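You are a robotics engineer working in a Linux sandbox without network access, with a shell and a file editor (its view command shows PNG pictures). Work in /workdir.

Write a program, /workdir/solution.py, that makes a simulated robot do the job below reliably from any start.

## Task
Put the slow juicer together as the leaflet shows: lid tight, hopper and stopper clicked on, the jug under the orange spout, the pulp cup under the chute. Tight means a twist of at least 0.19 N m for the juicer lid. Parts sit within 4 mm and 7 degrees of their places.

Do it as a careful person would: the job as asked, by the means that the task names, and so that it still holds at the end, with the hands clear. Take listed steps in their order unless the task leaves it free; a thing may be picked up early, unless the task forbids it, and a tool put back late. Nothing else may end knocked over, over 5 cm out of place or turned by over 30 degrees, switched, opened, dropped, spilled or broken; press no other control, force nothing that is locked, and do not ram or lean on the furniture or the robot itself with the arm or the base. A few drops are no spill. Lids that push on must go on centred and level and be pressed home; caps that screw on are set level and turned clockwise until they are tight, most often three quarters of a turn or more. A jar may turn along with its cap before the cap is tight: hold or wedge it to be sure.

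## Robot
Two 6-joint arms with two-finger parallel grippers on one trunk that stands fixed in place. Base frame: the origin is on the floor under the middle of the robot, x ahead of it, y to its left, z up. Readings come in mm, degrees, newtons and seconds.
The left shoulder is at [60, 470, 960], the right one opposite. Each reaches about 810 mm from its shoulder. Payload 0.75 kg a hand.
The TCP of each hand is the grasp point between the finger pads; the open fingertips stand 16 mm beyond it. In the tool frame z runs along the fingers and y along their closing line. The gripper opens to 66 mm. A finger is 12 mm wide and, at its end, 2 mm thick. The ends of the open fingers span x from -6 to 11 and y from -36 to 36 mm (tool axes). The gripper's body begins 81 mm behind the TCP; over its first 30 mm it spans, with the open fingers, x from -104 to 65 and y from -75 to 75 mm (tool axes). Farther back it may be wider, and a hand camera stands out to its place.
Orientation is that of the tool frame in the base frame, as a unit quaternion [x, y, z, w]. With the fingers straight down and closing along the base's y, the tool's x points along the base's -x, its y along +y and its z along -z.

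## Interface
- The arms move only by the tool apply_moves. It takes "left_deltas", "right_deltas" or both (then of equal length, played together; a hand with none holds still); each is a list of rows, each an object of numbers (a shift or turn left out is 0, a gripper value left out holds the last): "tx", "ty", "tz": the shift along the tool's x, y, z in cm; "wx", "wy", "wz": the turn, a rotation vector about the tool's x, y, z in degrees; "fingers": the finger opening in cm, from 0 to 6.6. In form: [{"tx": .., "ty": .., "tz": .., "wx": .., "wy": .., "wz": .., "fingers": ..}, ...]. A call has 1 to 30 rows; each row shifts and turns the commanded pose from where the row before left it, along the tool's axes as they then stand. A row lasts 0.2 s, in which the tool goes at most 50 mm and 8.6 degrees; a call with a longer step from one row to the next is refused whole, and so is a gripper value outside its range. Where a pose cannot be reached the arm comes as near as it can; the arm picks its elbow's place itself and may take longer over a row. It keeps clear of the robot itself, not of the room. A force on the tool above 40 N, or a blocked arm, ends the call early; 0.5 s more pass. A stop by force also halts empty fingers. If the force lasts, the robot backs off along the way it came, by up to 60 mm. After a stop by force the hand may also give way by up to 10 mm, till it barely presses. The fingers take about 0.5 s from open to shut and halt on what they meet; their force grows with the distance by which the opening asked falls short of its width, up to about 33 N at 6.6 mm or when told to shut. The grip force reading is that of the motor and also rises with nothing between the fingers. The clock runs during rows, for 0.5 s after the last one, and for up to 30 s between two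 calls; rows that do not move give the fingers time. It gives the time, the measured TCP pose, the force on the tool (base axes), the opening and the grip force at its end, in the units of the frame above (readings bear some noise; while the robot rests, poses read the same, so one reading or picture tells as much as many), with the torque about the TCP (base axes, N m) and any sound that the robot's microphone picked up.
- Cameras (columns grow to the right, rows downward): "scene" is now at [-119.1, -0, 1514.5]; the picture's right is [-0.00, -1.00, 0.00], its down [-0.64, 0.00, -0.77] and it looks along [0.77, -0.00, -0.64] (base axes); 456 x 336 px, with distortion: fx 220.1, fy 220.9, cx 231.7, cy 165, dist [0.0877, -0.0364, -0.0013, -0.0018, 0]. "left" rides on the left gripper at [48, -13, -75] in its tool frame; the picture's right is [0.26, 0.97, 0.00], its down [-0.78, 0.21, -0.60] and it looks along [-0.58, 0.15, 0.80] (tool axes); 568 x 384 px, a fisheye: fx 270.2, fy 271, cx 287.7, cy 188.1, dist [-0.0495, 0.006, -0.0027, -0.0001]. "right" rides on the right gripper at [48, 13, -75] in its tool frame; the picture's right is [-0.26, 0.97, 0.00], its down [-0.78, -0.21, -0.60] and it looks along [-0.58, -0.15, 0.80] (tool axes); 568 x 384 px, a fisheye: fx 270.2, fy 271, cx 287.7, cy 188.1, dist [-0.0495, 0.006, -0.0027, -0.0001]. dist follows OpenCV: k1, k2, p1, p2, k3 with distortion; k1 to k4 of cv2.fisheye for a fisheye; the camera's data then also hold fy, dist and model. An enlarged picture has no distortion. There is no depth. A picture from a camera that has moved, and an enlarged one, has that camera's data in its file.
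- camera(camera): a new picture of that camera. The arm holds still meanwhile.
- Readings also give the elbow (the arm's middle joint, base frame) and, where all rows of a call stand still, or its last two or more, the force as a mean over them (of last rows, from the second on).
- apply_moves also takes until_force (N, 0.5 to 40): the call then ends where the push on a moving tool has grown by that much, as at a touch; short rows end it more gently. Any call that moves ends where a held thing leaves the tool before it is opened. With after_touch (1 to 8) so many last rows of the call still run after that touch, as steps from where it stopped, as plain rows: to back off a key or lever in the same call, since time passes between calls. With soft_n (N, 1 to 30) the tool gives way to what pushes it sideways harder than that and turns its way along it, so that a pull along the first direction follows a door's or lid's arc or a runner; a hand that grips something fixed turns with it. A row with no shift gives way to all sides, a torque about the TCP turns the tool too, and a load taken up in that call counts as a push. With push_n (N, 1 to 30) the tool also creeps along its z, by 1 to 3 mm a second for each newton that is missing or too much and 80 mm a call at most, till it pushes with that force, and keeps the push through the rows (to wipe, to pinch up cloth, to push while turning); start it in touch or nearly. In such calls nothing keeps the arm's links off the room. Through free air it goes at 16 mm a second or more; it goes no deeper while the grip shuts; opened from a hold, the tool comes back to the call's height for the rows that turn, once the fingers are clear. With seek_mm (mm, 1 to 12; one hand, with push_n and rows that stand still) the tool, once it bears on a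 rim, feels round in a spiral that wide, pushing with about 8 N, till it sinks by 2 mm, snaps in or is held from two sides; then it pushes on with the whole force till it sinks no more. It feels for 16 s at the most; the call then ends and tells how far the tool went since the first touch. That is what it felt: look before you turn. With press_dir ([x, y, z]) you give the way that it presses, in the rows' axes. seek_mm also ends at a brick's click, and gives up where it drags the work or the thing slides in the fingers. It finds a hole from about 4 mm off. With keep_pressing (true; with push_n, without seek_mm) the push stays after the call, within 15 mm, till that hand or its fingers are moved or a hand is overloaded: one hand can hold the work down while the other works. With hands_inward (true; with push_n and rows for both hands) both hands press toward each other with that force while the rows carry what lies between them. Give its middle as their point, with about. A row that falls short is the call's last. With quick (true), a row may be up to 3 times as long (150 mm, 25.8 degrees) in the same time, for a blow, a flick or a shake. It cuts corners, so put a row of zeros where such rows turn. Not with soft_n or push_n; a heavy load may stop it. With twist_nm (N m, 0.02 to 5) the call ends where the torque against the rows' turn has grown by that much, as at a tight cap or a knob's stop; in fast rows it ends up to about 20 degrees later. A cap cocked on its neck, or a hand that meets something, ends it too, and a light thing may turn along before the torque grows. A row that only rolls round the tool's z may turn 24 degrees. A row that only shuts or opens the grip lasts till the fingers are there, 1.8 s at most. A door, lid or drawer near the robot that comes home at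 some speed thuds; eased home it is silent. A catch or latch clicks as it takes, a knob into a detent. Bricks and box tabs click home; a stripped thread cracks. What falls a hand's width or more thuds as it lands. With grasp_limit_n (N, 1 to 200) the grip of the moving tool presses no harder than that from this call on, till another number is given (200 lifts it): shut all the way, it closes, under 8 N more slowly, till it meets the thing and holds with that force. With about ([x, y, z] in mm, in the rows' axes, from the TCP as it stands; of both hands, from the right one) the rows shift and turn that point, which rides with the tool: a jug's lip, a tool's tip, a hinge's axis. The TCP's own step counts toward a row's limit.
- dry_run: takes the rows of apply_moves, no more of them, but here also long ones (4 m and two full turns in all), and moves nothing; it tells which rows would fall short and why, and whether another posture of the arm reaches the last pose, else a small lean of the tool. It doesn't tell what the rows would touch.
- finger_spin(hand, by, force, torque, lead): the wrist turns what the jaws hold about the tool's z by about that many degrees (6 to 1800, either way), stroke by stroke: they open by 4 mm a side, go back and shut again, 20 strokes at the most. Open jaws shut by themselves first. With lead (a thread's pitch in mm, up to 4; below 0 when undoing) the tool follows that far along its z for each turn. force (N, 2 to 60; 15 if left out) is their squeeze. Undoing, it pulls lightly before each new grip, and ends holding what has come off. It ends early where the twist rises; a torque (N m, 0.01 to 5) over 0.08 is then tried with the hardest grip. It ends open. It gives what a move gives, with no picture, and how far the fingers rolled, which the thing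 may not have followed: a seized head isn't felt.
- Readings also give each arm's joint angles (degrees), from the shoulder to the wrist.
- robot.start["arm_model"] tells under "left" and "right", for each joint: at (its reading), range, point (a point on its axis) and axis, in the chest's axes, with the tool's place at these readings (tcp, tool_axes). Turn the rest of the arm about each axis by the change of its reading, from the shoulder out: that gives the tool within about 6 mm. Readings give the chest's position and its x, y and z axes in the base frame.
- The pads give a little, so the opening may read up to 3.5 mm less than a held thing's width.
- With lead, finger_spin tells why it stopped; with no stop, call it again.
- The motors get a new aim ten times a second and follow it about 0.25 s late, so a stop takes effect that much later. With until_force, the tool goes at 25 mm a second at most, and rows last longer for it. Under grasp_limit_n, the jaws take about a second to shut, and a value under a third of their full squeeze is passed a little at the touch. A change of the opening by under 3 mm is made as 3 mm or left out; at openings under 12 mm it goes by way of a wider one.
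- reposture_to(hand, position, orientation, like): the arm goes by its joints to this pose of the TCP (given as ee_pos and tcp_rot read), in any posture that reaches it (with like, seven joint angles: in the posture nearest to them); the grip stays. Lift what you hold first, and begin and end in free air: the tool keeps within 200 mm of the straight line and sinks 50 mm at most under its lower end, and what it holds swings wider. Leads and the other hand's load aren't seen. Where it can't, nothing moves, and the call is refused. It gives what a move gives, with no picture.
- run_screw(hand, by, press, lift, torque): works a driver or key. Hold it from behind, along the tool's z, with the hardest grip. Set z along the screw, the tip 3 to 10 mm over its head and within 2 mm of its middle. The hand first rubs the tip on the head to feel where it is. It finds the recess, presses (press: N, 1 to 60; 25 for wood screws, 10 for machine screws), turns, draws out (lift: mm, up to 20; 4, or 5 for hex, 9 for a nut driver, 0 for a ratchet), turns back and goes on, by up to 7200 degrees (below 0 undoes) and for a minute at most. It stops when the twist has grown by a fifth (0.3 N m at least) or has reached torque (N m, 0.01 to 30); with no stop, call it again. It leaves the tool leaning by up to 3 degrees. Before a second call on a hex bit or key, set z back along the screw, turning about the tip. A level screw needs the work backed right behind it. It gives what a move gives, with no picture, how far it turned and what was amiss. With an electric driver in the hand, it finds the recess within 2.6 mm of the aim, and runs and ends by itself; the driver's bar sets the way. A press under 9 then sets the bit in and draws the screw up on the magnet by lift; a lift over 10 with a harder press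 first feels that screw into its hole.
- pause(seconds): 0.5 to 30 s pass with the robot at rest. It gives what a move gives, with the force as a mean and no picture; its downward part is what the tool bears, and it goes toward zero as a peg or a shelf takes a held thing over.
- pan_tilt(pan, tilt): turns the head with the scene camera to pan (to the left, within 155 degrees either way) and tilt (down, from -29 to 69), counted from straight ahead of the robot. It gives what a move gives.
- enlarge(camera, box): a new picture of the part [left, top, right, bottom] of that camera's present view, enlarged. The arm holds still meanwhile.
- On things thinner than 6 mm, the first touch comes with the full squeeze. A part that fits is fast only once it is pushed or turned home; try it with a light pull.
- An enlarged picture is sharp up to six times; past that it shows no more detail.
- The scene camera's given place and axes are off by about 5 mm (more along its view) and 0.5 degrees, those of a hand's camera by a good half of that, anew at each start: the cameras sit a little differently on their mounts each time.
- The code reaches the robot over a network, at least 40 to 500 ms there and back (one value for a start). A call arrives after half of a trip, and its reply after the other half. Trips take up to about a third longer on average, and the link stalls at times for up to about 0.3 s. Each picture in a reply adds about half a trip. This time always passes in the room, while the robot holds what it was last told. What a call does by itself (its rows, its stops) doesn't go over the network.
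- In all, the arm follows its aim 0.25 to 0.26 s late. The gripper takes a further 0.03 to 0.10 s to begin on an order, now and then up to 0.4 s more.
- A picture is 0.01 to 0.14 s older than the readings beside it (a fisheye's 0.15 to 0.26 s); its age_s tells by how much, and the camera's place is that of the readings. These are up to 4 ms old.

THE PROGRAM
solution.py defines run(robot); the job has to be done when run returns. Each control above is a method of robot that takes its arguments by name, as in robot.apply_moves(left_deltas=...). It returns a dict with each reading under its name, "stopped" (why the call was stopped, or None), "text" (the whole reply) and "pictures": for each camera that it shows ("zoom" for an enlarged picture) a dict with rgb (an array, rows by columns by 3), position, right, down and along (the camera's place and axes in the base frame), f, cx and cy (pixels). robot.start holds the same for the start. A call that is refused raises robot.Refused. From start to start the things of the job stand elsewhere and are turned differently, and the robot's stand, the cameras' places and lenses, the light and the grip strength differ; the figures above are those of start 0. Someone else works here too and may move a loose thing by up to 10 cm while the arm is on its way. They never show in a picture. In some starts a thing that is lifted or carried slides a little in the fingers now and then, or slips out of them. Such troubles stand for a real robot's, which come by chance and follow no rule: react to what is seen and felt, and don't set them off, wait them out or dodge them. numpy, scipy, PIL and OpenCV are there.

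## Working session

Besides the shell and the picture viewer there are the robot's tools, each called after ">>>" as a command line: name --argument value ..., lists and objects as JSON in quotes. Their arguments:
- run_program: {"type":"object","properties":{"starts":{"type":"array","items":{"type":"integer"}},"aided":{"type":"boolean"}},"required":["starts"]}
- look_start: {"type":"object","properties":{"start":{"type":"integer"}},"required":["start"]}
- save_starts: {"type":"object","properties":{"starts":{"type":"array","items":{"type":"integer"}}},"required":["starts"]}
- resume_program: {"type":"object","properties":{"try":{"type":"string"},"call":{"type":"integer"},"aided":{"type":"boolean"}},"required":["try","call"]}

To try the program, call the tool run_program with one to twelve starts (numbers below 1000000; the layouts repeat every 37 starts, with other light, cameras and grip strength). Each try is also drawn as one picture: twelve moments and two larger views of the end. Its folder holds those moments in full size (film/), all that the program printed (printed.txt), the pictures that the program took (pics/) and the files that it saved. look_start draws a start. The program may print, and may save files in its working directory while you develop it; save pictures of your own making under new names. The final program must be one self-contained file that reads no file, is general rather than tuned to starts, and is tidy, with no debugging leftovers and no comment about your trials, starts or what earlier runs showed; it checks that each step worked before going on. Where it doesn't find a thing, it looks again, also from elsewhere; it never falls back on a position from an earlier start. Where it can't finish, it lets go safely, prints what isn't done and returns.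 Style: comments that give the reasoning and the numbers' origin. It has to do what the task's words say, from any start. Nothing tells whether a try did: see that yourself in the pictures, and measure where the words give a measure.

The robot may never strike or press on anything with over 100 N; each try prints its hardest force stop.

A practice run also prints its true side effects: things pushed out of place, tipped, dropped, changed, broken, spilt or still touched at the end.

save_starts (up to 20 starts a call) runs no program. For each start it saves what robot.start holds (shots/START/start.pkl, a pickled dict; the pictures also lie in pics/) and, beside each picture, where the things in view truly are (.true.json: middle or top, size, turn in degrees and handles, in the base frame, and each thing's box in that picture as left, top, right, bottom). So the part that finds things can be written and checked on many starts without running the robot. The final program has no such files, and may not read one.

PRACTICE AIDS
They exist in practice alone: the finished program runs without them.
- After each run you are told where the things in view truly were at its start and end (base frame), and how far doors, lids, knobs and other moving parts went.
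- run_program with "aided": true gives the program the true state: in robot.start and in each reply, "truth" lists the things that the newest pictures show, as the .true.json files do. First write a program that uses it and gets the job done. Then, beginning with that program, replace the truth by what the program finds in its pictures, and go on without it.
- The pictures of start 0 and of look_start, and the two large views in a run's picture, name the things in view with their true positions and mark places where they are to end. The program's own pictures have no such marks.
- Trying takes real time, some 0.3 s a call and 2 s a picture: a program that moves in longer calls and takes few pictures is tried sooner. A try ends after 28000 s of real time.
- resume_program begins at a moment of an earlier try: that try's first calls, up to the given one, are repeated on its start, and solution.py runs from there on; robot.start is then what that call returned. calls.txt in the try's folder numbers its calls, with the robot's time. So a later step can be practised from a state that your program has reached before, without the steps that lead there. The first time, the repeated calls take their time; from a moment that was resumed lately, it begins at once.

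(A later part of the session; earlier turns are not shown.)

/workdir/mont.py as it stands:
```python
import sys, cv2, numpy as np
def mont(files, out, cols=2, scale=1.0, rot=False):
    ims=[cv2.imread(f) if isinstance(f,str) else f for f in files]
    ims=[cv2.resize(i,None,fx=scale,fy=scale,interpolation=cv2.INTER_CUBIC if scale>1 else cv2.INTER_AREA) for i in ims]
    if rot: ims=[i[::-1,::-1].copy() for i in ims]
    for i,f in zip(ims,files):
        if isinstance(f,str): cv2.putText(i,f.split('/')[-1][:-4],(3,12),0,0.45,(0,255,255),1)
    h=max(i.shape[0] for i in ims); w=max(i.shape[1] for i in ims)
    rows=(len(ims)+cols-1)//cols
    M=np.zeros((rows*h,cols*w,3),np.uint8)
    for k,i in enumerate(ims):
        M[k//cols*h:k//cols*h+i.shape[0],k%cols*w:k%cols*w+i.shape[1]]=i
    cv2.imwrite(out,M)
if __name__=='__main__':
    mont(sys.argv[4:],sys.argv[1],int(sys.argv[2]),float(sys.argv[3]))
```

```bash
cd /workdir; python3 -c "import torch" ; python3 -c "import numba"; python3 -c "import matplotlib; print(matplotlib.__version__)"; python3 -c "import sklearn"; which gcc g++ cc; python3 --version
cat > dev.py <<'EOF'
import numpy as np, pickle, time, cv2
from scipy.spatial.transform import Rotation as Rot
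def T(R=np.eye(3),p=(0,0,0)):
    M=np.eye(4); M[:3,:3]=R; M[:3,3]=p; return M
def inv(M):
    return T(M[:3,:3].T,-M[:3,:3].T@M[:3,3])
def rv(v): return Rot.from_rotvec(v,degrees=True).as_matrix()
def tool(p,az,tilt,roll=0):
    "fingers lean by tilt from straight down toward azimuth az"
    R=rv([0,0,az])@rv([0,-tilt,0])@np.diag([-1.,1,-1])@rv([0,0,roll])
    return T(R,p)
def pose(r,h): return T(Rot.from_quat(r[h+'_tcp_rot']).as_matrix(),r[h+'_ee_pos'])
class Kin:
    def __init__(s,start,h):
        m=start['arm_model'][h]; k=[0,1,3,4,5,6]
        s.at=np.array(m['at'])[k]; s.rng=np.array(m['range'])[k]
        s.pt=np.array(m['point'])[k]+start['chest position']; s.ax=np.array(m['axis'])[k]; s.ax/=np.linalg.norm(s.ax,axis=1)[:,None]
        s.T0=T(Rot.from_matrix(np.array(m['tool_axes']).T).as_matrix(),np.array(m['tcp'])+start['chest position'])
    def fk(s,q,jac=False):
        M=np.eye(4); J=[]
        for i in range(6):
            J.append((M[:3,:3]@s.ax[i],M[:3,:3]@s.pt[i]+M[:3,3]))
            R=rv(s.ax[i]*(q[i]-s.at[i])); M=M@T(R,s.pt[i]-R@s.pt[i])
        M=M@s.T0
        if not jac: return M
        return M,np.array([np.r_[np.cross(a,M[:3,3]-p)*np.pi/180,a] for a,p in J]).T
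    def ik(s,G,q):
        q=np.array(q,float)
        for i in range(60):
            M,J=s.fk(q,True)
            e=np.r_[G[:3,3]-M[:3,3],Rot.from_matrix(G[:3,:3]@M[:3,:3].T).as_rotvec(degrees=True)]
            if np.abs(e).max()<0.01: break
            W=np.array([1,1,1,3,3,3.])
            A=J*W[:,None]; d=np.linalg.solve(A.T@A+0.01*np.eye(6),A.T@(e*W))
            q+=d*min(1,15/np.abs(d).max())
        return q,np.abs(e).max()
def joints(r,h): return np.array(r[h+'_joint angles'])[[0,1,3,4,5,6]]
def row(A,B,f=None):
    D=inv(A)@B; w=Rot.from_matrix(D[:3,:3]).as_rotvec(degrees=True)
    d=dict(tx=D[0,3]/10,ty=D[1,3]/10,tz=D[2,3]/10,wx=w[0],wy=w[1],wz=w[2])
    d={k:float(v) for k,v in d.items()}
    if f is not None: d['fingers']=f/10
    return d
def interp(A,B,mm=40,deg=7):
    w=Rot.from_matrix(A[:3,:3].T@B[:3,:3]).as_rotvec(degrees=True); d=B[:3,3]-A[:3,3]
    n=int(max(1,np.ceil(np.linalg.norm(d)/mm),np.ceil(np.linalg.norm(w)/deg)))
    return [T(A[:3,:3]@rv(w*k/n),A[:3,3]+d*k/n) for k in range(1,n+1)]
class Dev:
    def __init__(s,robot):
        s.robot=robot; s.r=robot.start; s.cmd={h:pose(s.r,h) for h in ('left','right')}; s.log=[]; s.n=0
    def go(s,h,*Gs,mm=40,deg=7,f=None,**kw):
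        P=[s.cmd[h]]
        for G in Gs: P+=interp(P[-1],G,mm,deg)
        rows=[row(a,b,f) for a,b in zip(P,P[1:])]
        for i in range(0,len(rows),30):
            s.r=s.robot.apply_moves(**{h+'_deltas':rows[i:i+30]},**kw)
            if s.r['stopped']:
                print('STOP',s.r['stopped']); s.cmd[h]=pose(s.r,h); return s.r
        s.cmd[h]=P[-1]
        extra=[l for l in s.r['text'].split('\n') if not l.startswith(('t:','left_','right_','chest','head','left joints','right joints'))]
        if extra: print('TEXT',extra)
        return s.r
    def grip(s,h,f,**kw):
        s.r=s.robot.apply_moves(**{h+'_deltas':[{'fingers':f/10}]},**kw); return s.r
    def snap(s,cam,box=None,tag=''):
        r=s.robot.camera(camera=cam) if box is None else s.robot.enlarge(camera=cam,box=[float(b) for b in box])
        p=list(r['pictures'].values())[0]
        s.log.append(dict(cam=cam,box=box,tag=tag,pic=p,r={k:v for k,v in s.r.items() if k!='pictures'},truth=r.get('truth'),cmd=dict(s.cmd)))
        return p
    def save(s): pickle.dump(dict(start=s.robot.start,log=s.log),open('log.pkl','wb'))
def project(p,X):
    "distorted projection into a plain picture"
    X=np.atleast_2d(X)-p['position']; c=X@np.array([p['right'],p['down'],p['along']]).T
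    fy=p.get('fy',p['f'])
    if p.get('model')=='fisheye':
        r=np.hypot(c[:,0],c[:,1]); th=np.arctan2(r,c[:,2]); k=p['dist']
        d=th*(1+k[0]*th**2+k[1]*th**4+k[2]*th**6+k[3]*th**8)/np.maximum(r,1e-9)
        return np.c_[p['f']*d*c[:,0]+p['cx'],fy*d*c[:,1]+p['cy']]
    x,y=c[:,0]/c[:,2],c[:,1]/c[:,2]
    if 'dist' in p:
        k1,k2,p1,p2,k3=p['dist']; r2=x*x+y*y; d=1+k1*r2+k2*r2**2+k3*r2**3
        x,y=x*d+2*p1*x*y+p2*(r2+2*x*x),y*d+p1*(r2+2*y*y)+2*p2*x*y
    return np.c_[p['f']*x+p['cx'],fy*y+p['cy']]
EOF
cat > solution.py <<'EOF'
import sys; sys.path.insert(0,'/workdir')
from dev import *
def run(robot):
    D=Dev(robot)
    tr={t['name'].split()[-1]:t for t in robot.start['truth']}
    D.go('left',tool([250,560,1080],0,0))
    sc=D.snap('scene',tag='scene')
    for n,t in tr.items():
        if n in('board','towel'): continue
        u,v=project(sc,t['centre'])[0]
        D.snap('scene',[u-38,v-28,u+38,v+28],n)
    for x,y,z in [(900,120,950),(900,220,950),(900,20,950),(900,220,830),(900,20,830)]:
        u,v=project(sc,[x,y,z])[0]
        D.snap('scene',[u-38,v-28,u+38,v+28],'leaflet')
    # leaflet from near
    D.go('left',tool([560,230,1030],-10,40))
    D.snap('left',tag='leaf')
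    for b in ([184,92,384,292],[100,150,300,350],[100,0,300,200],[200,0,400,200]): D.snap('left',b,'leaf')
    # the gripper seen by the head
    for az,tl,ro in [(0,0,0),(-90,0,0),(-90,45,0),(-90,90,0),(-90,90,90),(-90,90,-90)]:
        D.go('left',tool([250,100,1150],az,tl,ro))
        u,v=project(sc,(D.cmd['left']@[0,0,-70,1])[:3])[0]
        D.snap('scene',[u-80,v-59,u+80,v+59],'grip')
    D.save()
EOF
```

```text
Python 3.13.15Traceback (most recent call last):
  File "<string>", line 1, in <module>
    import torch
ModuleNotFoundError: No module named 'torch'
Traceback (most recent call last):
  File "<string>", line 1, in <module>
    import numba
ModuleNotFoundError: No module named 'numba'
Traceback (most recent call last):
  File "<string>", line 1, in <module>
    import matplotlib; print(matplotlib.__version__)
    ^^^^^^^^^^^^^^^^^
ModuleNotFoundError: No module named 'matplotlib'
Traceback (most recent call last):
  File "<string>", line 1, in <module>
    import sklearn
ModuleNotFoundError: No module named 'sklearn'
which: no gcc in (/usr/local/sbin:/usr/local/bin:/usr/sbin:/usr/bin:/sbin:/bin)
which: no g++ in (/usr/local/sbin:/usr/local/bin:/usr/sbin:/usr/bin:/sbin:/bin)
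which: no cc in (/usr/local/sbin:/usr/local/bin:/usr/sbin:/usr/bin:/sbin:/bin)
```

>>> run_program --starts '[1]' --aided true

```text
start 1: the program ran to its end; ended at 34 s after 37 calls; force stops 0; side effects: none; picture: runs/005_start1/film.png
truly, at the start (base frame, mm): juice jug middle [420.0, -268.0, 803.0], turned -113.0 degrees; froth sieve middle [424.0, -51.0, 772.0], turned 87.0 degrees; pulp cup middle [391.0, 450.0, 807.0], turned -90.0 degrees; juicer bowl middle [604.0, 119.0, 796.0], turned -90.0 degrees; wiper cage middle [604.0, 315.0, 788.0], turned -90.0 degrees; juicer strainer middle [604.0, 455.0, 791.0], turned -90.0 degrees; juicer auger middle [486.0, 490.0, 794.0], turned 32.0 degrees; juicer pusher middle [402.0, 366.0, 807.0], turned 73.0 degrees; spout stopper middle [376.0, 533.0, 759.0], turned 28.0 degrees; juicer lid middle [604.0, -95.0, 794.0], turned -90.0 degrees; juicer hopper middle [569.0, -258.0, 782.0], turned 144.0 degrees; juicer motor middle [421.0, 120.0, 838.0], turned -90.0 degrees; long bamboo board middle [506.0, 120.0, 751.0], turned -90.0 degrees
truly, at the end (base frame, mm): juice jug middle [420.0, -268.0, 803.0], turned -113.0 degrees; froth sieve middle [424.0, -51.0, 772.0], turned 87.0 degrees; pulp cup middle [391.0, 450.0, 807.0], turned -90.0 degrees; juicer bowl middle [604.0, 119.0, 796.0], turned -90.0 degrees; wiper cage middle [604.0, 315.0, 788.0], turned -90.0 degrees; juicer strainer middle [604.0, 455.0, 791.0], turned -90.0 degrees; juicer auger middle [486.0, 490.0, 794.0], turned 32.0 degrees; juicer pusher middle [402.0, 366.0, 807.0], turned 73.0 degrees; spout stopper middle [376.0, 533.0, 759.0], turned 28.0 degrees; juicer lid middle [604.0, -95.0, 794.0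], turned -90.0 degrees; juicer hopper middle [569.0, -258.0, 782.0], turned 144.0 degrees; juicer motor middle [421.0, 120.0, 838.0], turned -90.0 degrees
TEXT ['left hand out of reach, approached as far as the arm can: row 9 (row 9: joint 6 at its end (1 is at the shoulder); short by 1.0 mm and 5.0 degrees)']
```

```bash
cd /workdir; d=$(ls -d runs/* | tail -1); echo $d; cat $d/printed.txt; ls $d/pics/*.png; python3 mont.py tmp/a.png 4 1 $(ls $d/pics/*zoom.png | head -12);  python3 mont.py tmp/b.png 4 1 $(ls $d/pics/*zoom.png | tail -n +13)
```

```text
runs/005_start1
TEXT ['left hand out of reach, approached as far as the arm can: row 9 (row 9: joint 6 at its end (1 is at the shoulder); short by 1.0 mm and 5.0 degrees)']
runs/005_start1/pics/000_left.png
runs/005_start1/pics/000_right.png
runs/005_start1/pics/000_scene.png
runs/005_start1/pics/002_scene.png
runs/005_start1/pics/003_zoom.png
runs/005_start1/pics/004_zoom.png
runs/005_start1/pics/005_zoom.png
runs/005_start1/pics/006_zoom.png
runs/005_start1/pics/007_zoom.png
runs/005_start1/pics/008_zoom.png
runs/005_start1/pics/009_zoom.png
runs/005_start1/pics/010_zoom.png
runs/005_start1/pics/011_zoom.png
runs/005_start1/pics/012_zoom.png
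runs/005_start1/pics/013_zoom.png
runs/005_start1/pics/014_zoom.png
runs/005_start1/pics/015_zoom.png
runs/005_start1/pics/016_zoom.png
runs/005_start1/pics/017_zoom.png
runs/005_start1/pics/018_zoom.png
runs/005_start1/pics/020_zoom.png
runs/005_start1/pics/022_left.png
runs/005_start1/pics/023_zoom.png
runs/005_start1/pics/024_zoom.png
runs/005_start1/pics/025_zoom.png
runs/005_start1/pics/026_zoom.png
runs/005_start1/pics/029_zoom.png
runs/005_start1/pics/032_zoom.png
runs/005_start1/pics/034_zoom.png
runs/005_start1/pics/036_zoom.png
runs/005_start1/pics/039_zoom.png
runs/005_start1/pics/042_zoom.png
```

View /workdir/tmp/a.png

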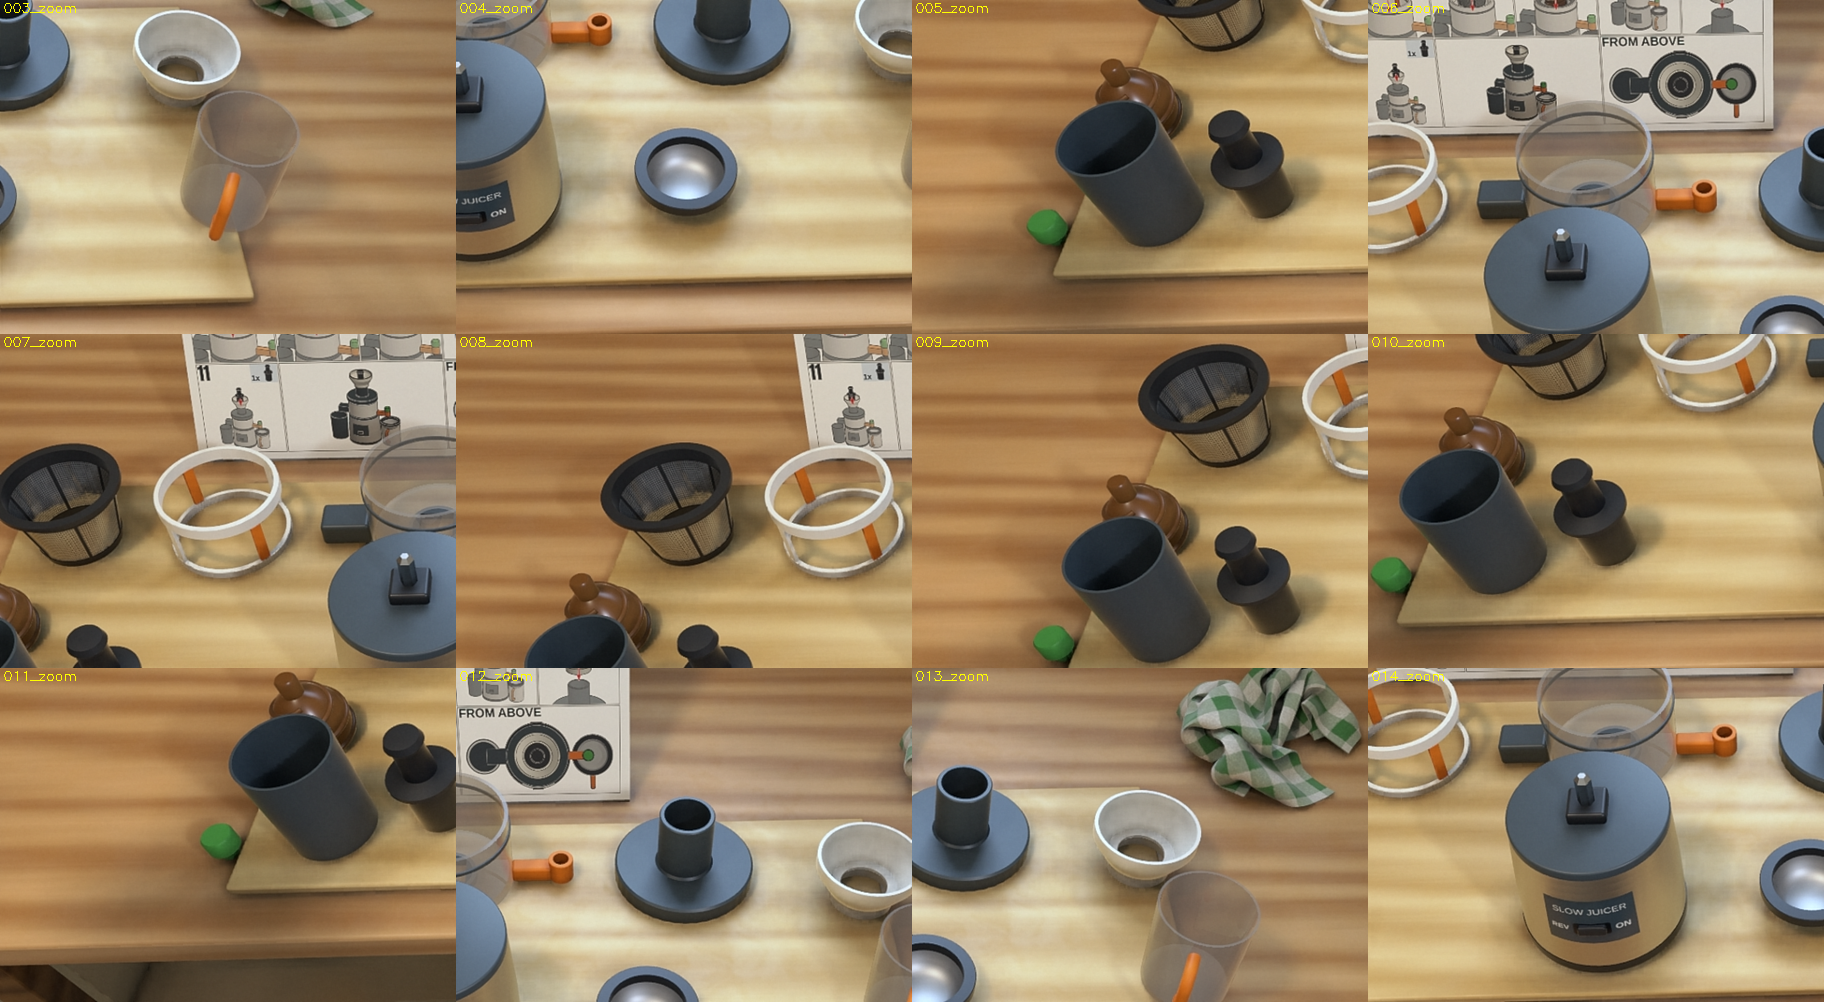

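View /workdir/tmp/b.png

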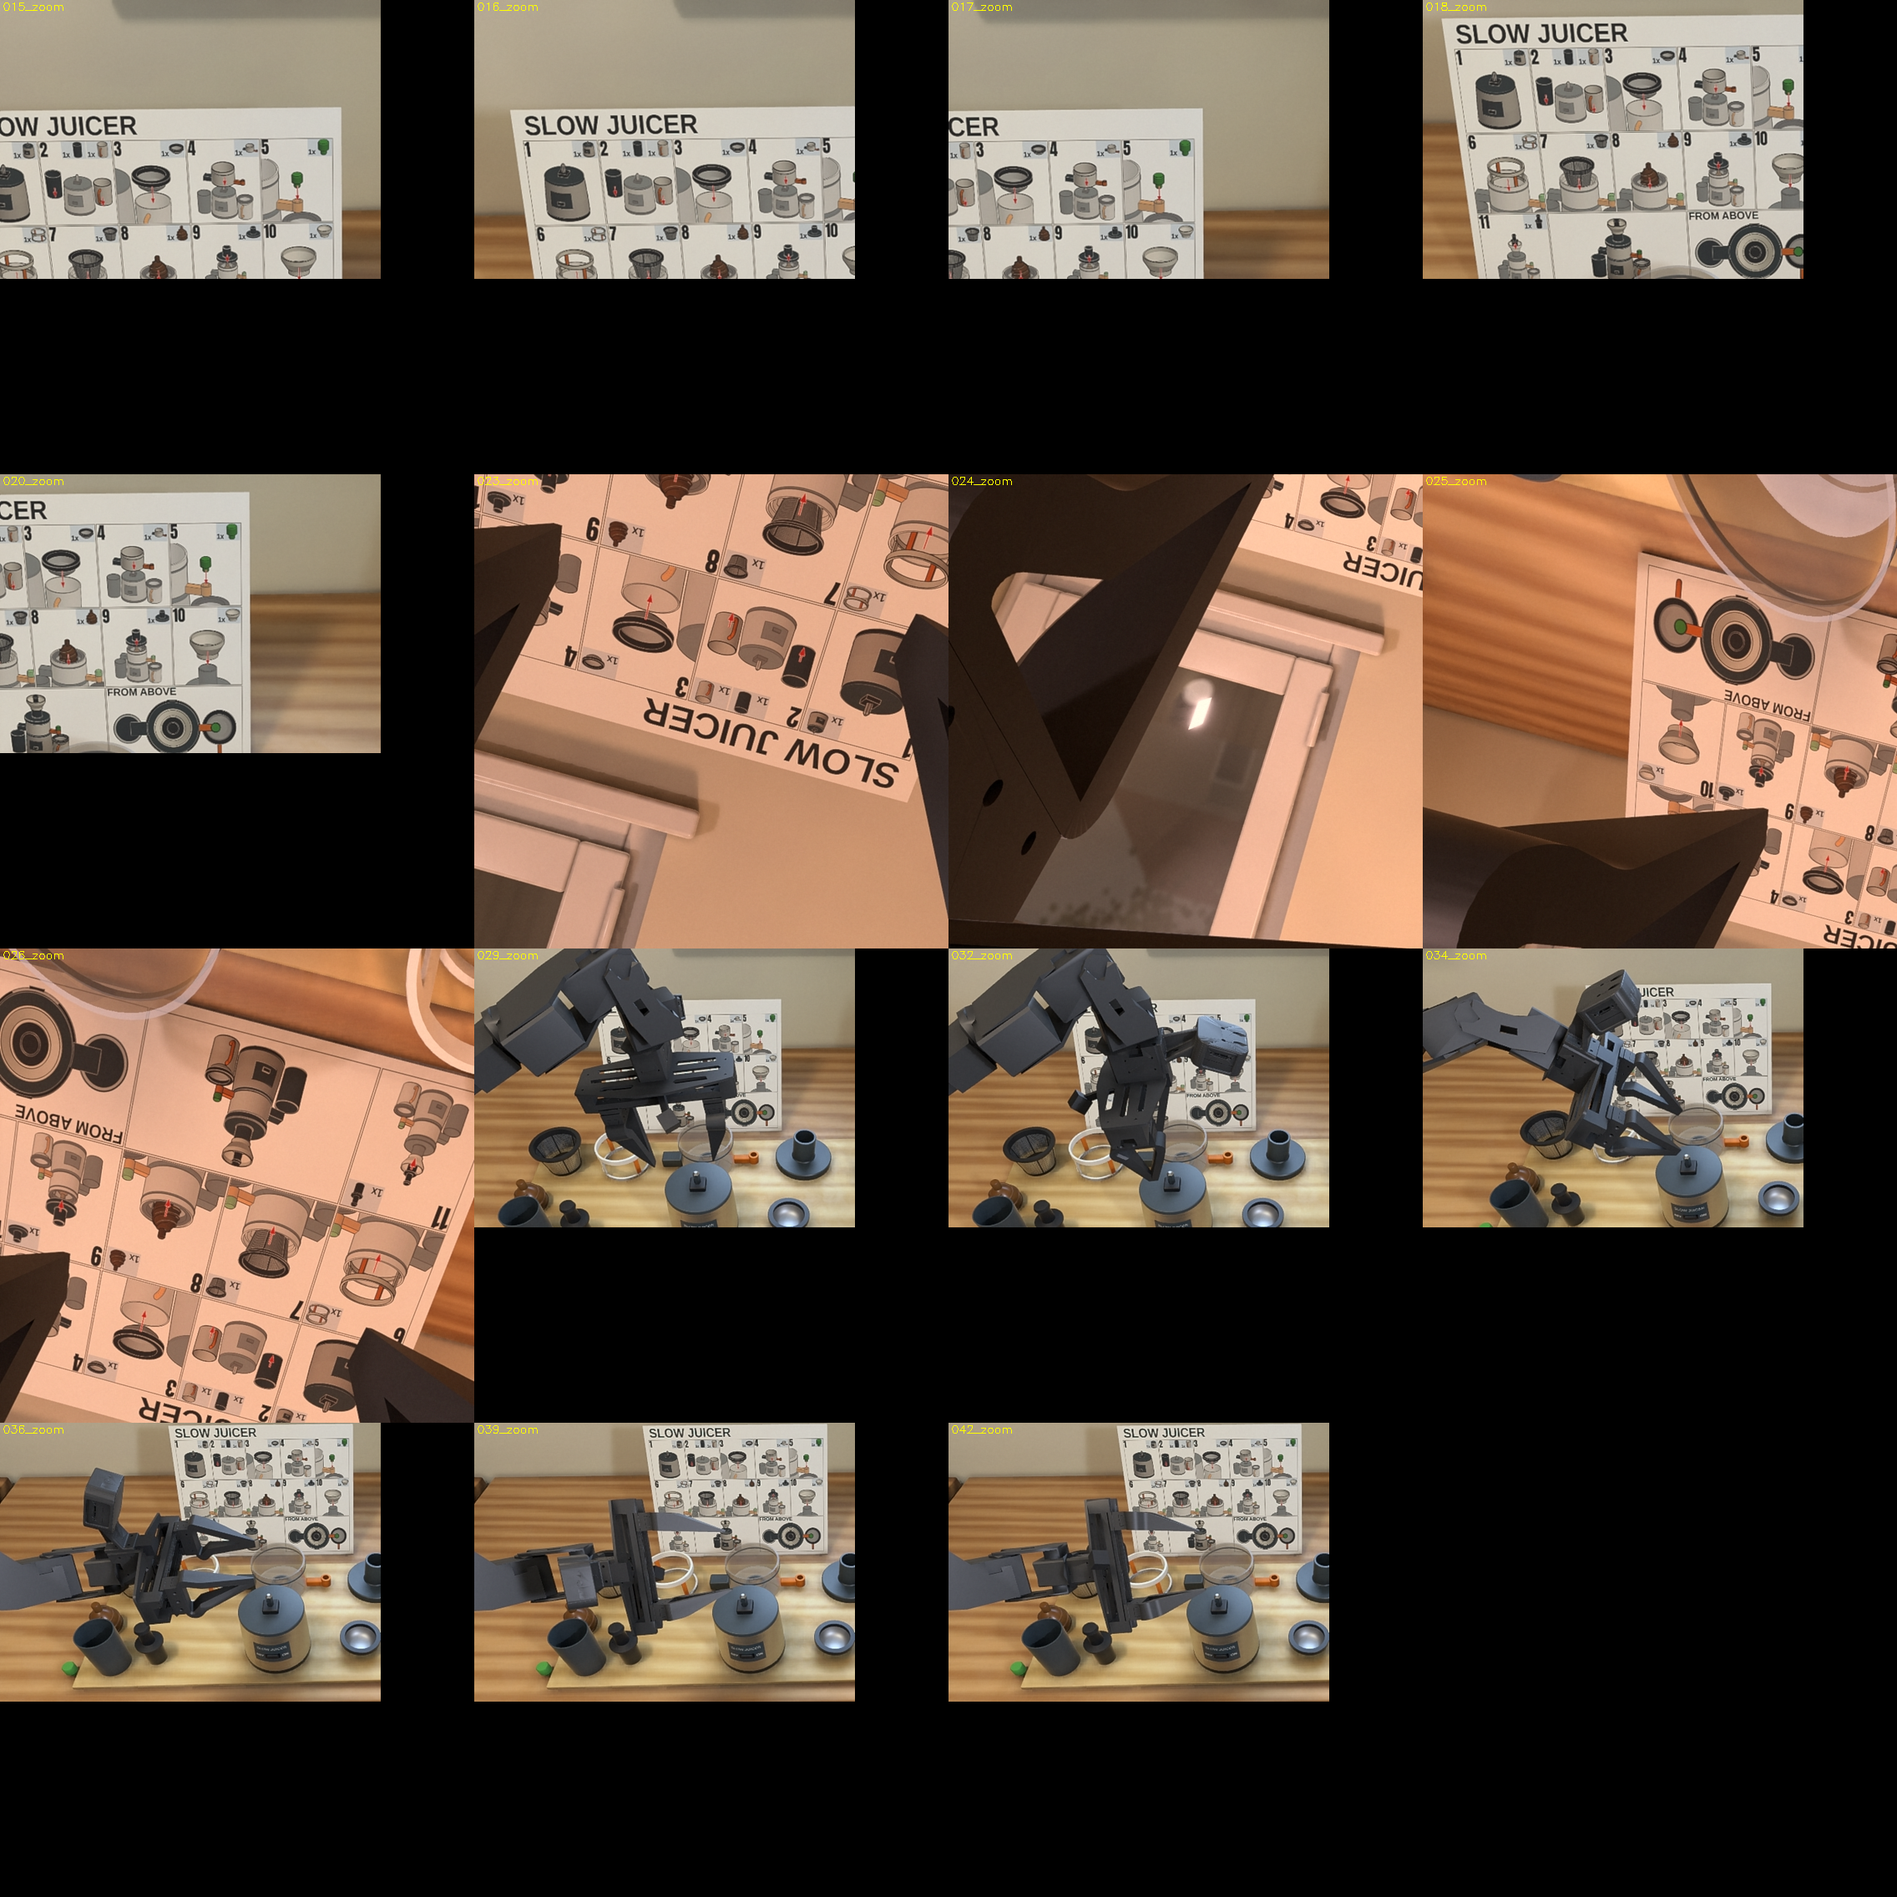

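```bash
cd /workdir; cat >> dev.py <<'EOF'
def handcam(start,h):
    p=start['pictures'][h]
    C=T(np.array([p['right'],p['down'],p['along']]).T,p['position'])
    return inv(pose(start,h))@C
def predict(start,r,h):
    C=pose(r,h)@handcam(start,h); p=dict(start['pictures'][h])
    p.update(position=C[:3,3],right=C[:3,0],down=C[:3,1],along=C[:3,2]); return p
EOF
cat > solution.py <<'EOF'
import sys; sys.path.insert(0,'/workdir')
from dev import *
def run(robot):
    D=Dev(robot); S=robot.start
    tr={t['name'].split()[-1]:t for t in S['truth']}
    sh={'left':np.array([60,470]),'right':np.array([60,-470])}
    home={'left':tool([250,560,1080],0,0),'right':tool([250,-560,1080],0,0)}
    for h in home: D.go(h,home[h])
    sc=D.snap('scene',tag='scene')
    for n,t in tr.items():
        if n in('board','towel'): continue
        u,v=project(sc,t['centre'])[0]
        D.snap('scene',[u-38,v-28,u+38,v+28],n)
    for h,names in (('left',['stopper','pusher','auger','cup','strainer','cage','bowl','motor']),('right',['jug','sieve','hopper','lid','bowl','motor'])):
        K=Kin(S,h)
        for n in names:
            c=np.array(tr[n]['centre']); d=c[:2]-sh[h]; az=np.degrees(np.arctan2(d[1],d[0]))
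            for back,z,tl,da in ((40,915,5,0),(150,905,25,25),(150,905,30,-25)):
                a=np.radians(az+da); p=np.r_[c[:2]-back*np.array([np.cos(a),np.sin(a)]),z]
                if np.hypot(*(p[:2]-tr['motor']['centre'][:2]))<230 or n in('bowl',): p[2]=990
                for extra in range(0,50,5):
                    G=tool(p,az+da,tl+extra); q,e=K.ik(G,joints(D.r,h))
                    if e<0.1 and q[2]>15: break
                else: continue
                up=D.cmd[h].copy(); up[2,3]=max(up[2,3],1000); G2=G.copy(); G2[2,3]=1000
                D.go(h,up,G2,G)
                pic=D.snap(h,tag=n)
                u,v=project(pic,c)[0]; R=270*np.linalg.norm(tr[n]['size'])/2/np.linalg.norm(c-pic['position'])*0.8+22
                try: D.snap(h,[max(0,u-R),max(0,v-R),min(568,u+R),min(384,v+R)],n)
                except robot.Refused as e: print(e)
        up=D.cmd[h].copy(); up[2,3]=1080
        D.go(h,up,home[h])
    D.go('right',tool([640,-150,960],15,35))
    pic=D.snap('right',tag='leaf')
    for X in ([775,-120,790],[775,-20,790],[800,-120,850],[800,-20,850],[830,-120,920],[830,-20,920]):
        u,v=project(pic,X)[0]; R=70
        try: D.snap('right',[max(0,u-R),max(0,v-R),min(568,u+R),min(384,v+R)],'leaf')
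        except robot.Refused as e: print(e)
    D.save()
EOF
```

```text
(no output)
```

>>> run_program --starts '[0]' --aided true

```text
start 0: the program ran to its end; ended at 131 s after 151 calls; force stops 0; side effects: none; picture: runs/006_start0/film.png
truly, at the start (base frame, mm): juice jug middle [424.0, -383.0, 803.0], turned -24.0 degrees; froth sieve middle [438.0, -194.0, 772.0], turned 168.0 degrees; pulp cup middle [479.0, 232.0, 807.0], turned 95.0 degrees; juicer bowl middle [604.0, -31.0, 796.0], turned -90.0 degrees; wiper cage middle [604.0, 165.0, 788.0], turned -90.0 degrees; juicer strainer middle [674.0, 332.0, 791.0], turned 53.0 degrees; juicer auger middle [520.0, 403.0, 782.0], turned -9.0 degrees; juicer pusher middle [430.0, 403.0, 795.0], turned 2.0 degrees; spout stopper middle [406.0, 227.0, 771.0], turned -106.0 degrees; juicer lid middle [590.0, -257.0, 794.0], turned -166.0 degrees; juicer hopper middle [642.0, -411.0, 782.0], turned -13.0 degrees; juicer motor middle [421.0, -30.0, 838.0], turned -90.0 degrees; long bamboo board middle [506.0, -30.0, 751.0], turned -90.0 degrees
truly, at the end (base frame, mm): juice jug middle [424.0, -383.0, 803.0], turned -24.0 degrees; froth sieve middle [438.0, -194.0, 772.0], turned 168.0 degrees; pulp cup middle [479.0, 232.0, 807.0], turned 95.0 degrees; juicer bowl middle [604.0, -31.0, 796.0], turned -90.0 degrees; wiper cage middle [604.0, 165.0, 788.0], turned -90.0 degrees; juicer strainer middle [674.0, 332.0, 791.0], turned 53.0 degrees; juicer auger middle [520.0, 403.0, 782.0], turned -9.0 degrees; juicer pusher middle [430.0, 403.0, 795.0], turned 2.0 degrees; spout stopper middle [406.0, 227.0, 771.0], turned -106.0 degrees; juicer lid middle [590.0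, -257.0, 794.0], turned -166.0 degrees; juicer hopper middle [642.0, -411.0, 782.0], turned -13.0 degrees; juicer leaflet middle [821.0, -8.0, 878.0], turned -97.0 degrees; long bamboo board middle [506.0, -30.0, 751.0], turned -90.0 degrees; juicer motor middle [421.0, -30.0, 838.0], turned -90.0 degrees
TEXT ['left hand out of reach, approached as far as the arm can: row 10 (row 10: the arm is stretched; short by 12.0 mm and 2.0 degrees)']
TEXT ['left hand out of reach, approached as far as the arm can: row 1 (row 1: the arm is stretched; short by 27.0 mm and 0.0 degrees)']
TEXT ['left hand out of reach, approached as far as the arm can: row 1 (row 1: the arm is stretched; short by 31.0 mm and 0.0 degrees)']
TEXT ['left hand out of reach, approached as far as the arm can: row 1 (row 1: the arm is stretched; short by 30.0 mm and 0.0 degrees)']
TEXT ['left hand out of reach, approached as far as the arm can: row 1 (row 1: the arm is stretched; short by 25.0 mm and 0.0 degrees)']
TEXT ['left hand out of reach, approached as far as the arm can: row 1 (row 1: the arm is stretched; short by 9.0 mm and 0.0 degrees)']
TEXT ['left hand out of reach, approached as far as the arm can: row 1 (row 1: the arm is stretched; short by 32.0 mm and 0.0 degrees)']
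TEXT ['left hand out of reach, approached as far as the arm can: row 1 (row 1: the arm is stretched; short by 9.0 mm and 0.0 degrees)']
TEXT ['left hand out of reach, approached as far as the arm can: row 1 (row 1: the arm is stretched; short by 9.0 mm and 0.0 degrees)']
TEXT ['left hand out of reach, approached as far as the arm can: row 1 (row 1: the arm is stretched; short by 10.0 mm and 0.0 degrees)']
TEXT ['left hand out of reach, approached as far as the arm can: row 1 (row 1: the arm is stretched; short by 8.0 mm and 0.0 degrees)']
TEXT ['left hand out of reach, approached as far as the arm can: row 1 (row 1: the arm is stretched; short by 9.0 mm and 0.0 degrees)']
TEXT ['left hand out of reach, approached as far as the arm can: row 1 (row 1: the arm is stretched; short by 30.0 mm and 0.0 degrees)']
```

```bash
cd /workdir; python3 - <<'EOF'
import pickle, numpy as np
from mont import *
L=pickle.load(open('runs/006_start0/log.pkl','rb'))['log']
for i,l in enumerate(L):
    if l['cam']!='scene' and l['box'] is not None: print(i,l['tag'],end='; ')
def sel(tags): 
    o=[]
    for i,l in enumerate(L):
        if l['tag'] in tags and l['cam']!='scene' and l['box'] is not None:
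            im=l['pic']['rgb'][::-1,::-1,::-1].copy(); cv2.putText(im,str(i),(5,20),0,0.7,(0,255,255),2); o.append(im)
    return o
mont(sel(['stopper','pusher','auger']),'tmp/a.png',3,0.9)
mont(sel(['strainer','cage','bowl']),'tmp/b.png',3,0.9)
mont(sel(['jug','sieve','hopper']),'tmp/c.png',3,0.9)
mont(sel(['leaf']),'tmp/d.png',3,1)
EOF
```

```text
14 stopper; 16 stopper; 18 stopper; 20 pusher; 22 pusher; 24 pusher; 26 auger; 28 auger; 30 auger; 32 cup; 34 cup; 36 cup; 38 strainer; 40 strainer; 42 strainer; 44 cage; 46 cage; 48 cage; 50 bowl; 52 bowl; 54 bowl; 56 motor; 58 motor; 60 motor; 62 jug; 64 jug; 66 jug; 68 sieve; 70 sieve; 72 sieve; 74 hopper; 76 hopper; 78 hopper; 80 lid; 82 lid; 84 lid; 86 bowl; 88 bowl; 90 bowl; 92 motor; 94 motor; 96 motor; 98 leaf; 99 leaf; 100 leaf; 101 leaf; 102 leaf; 103 leaf; 
```

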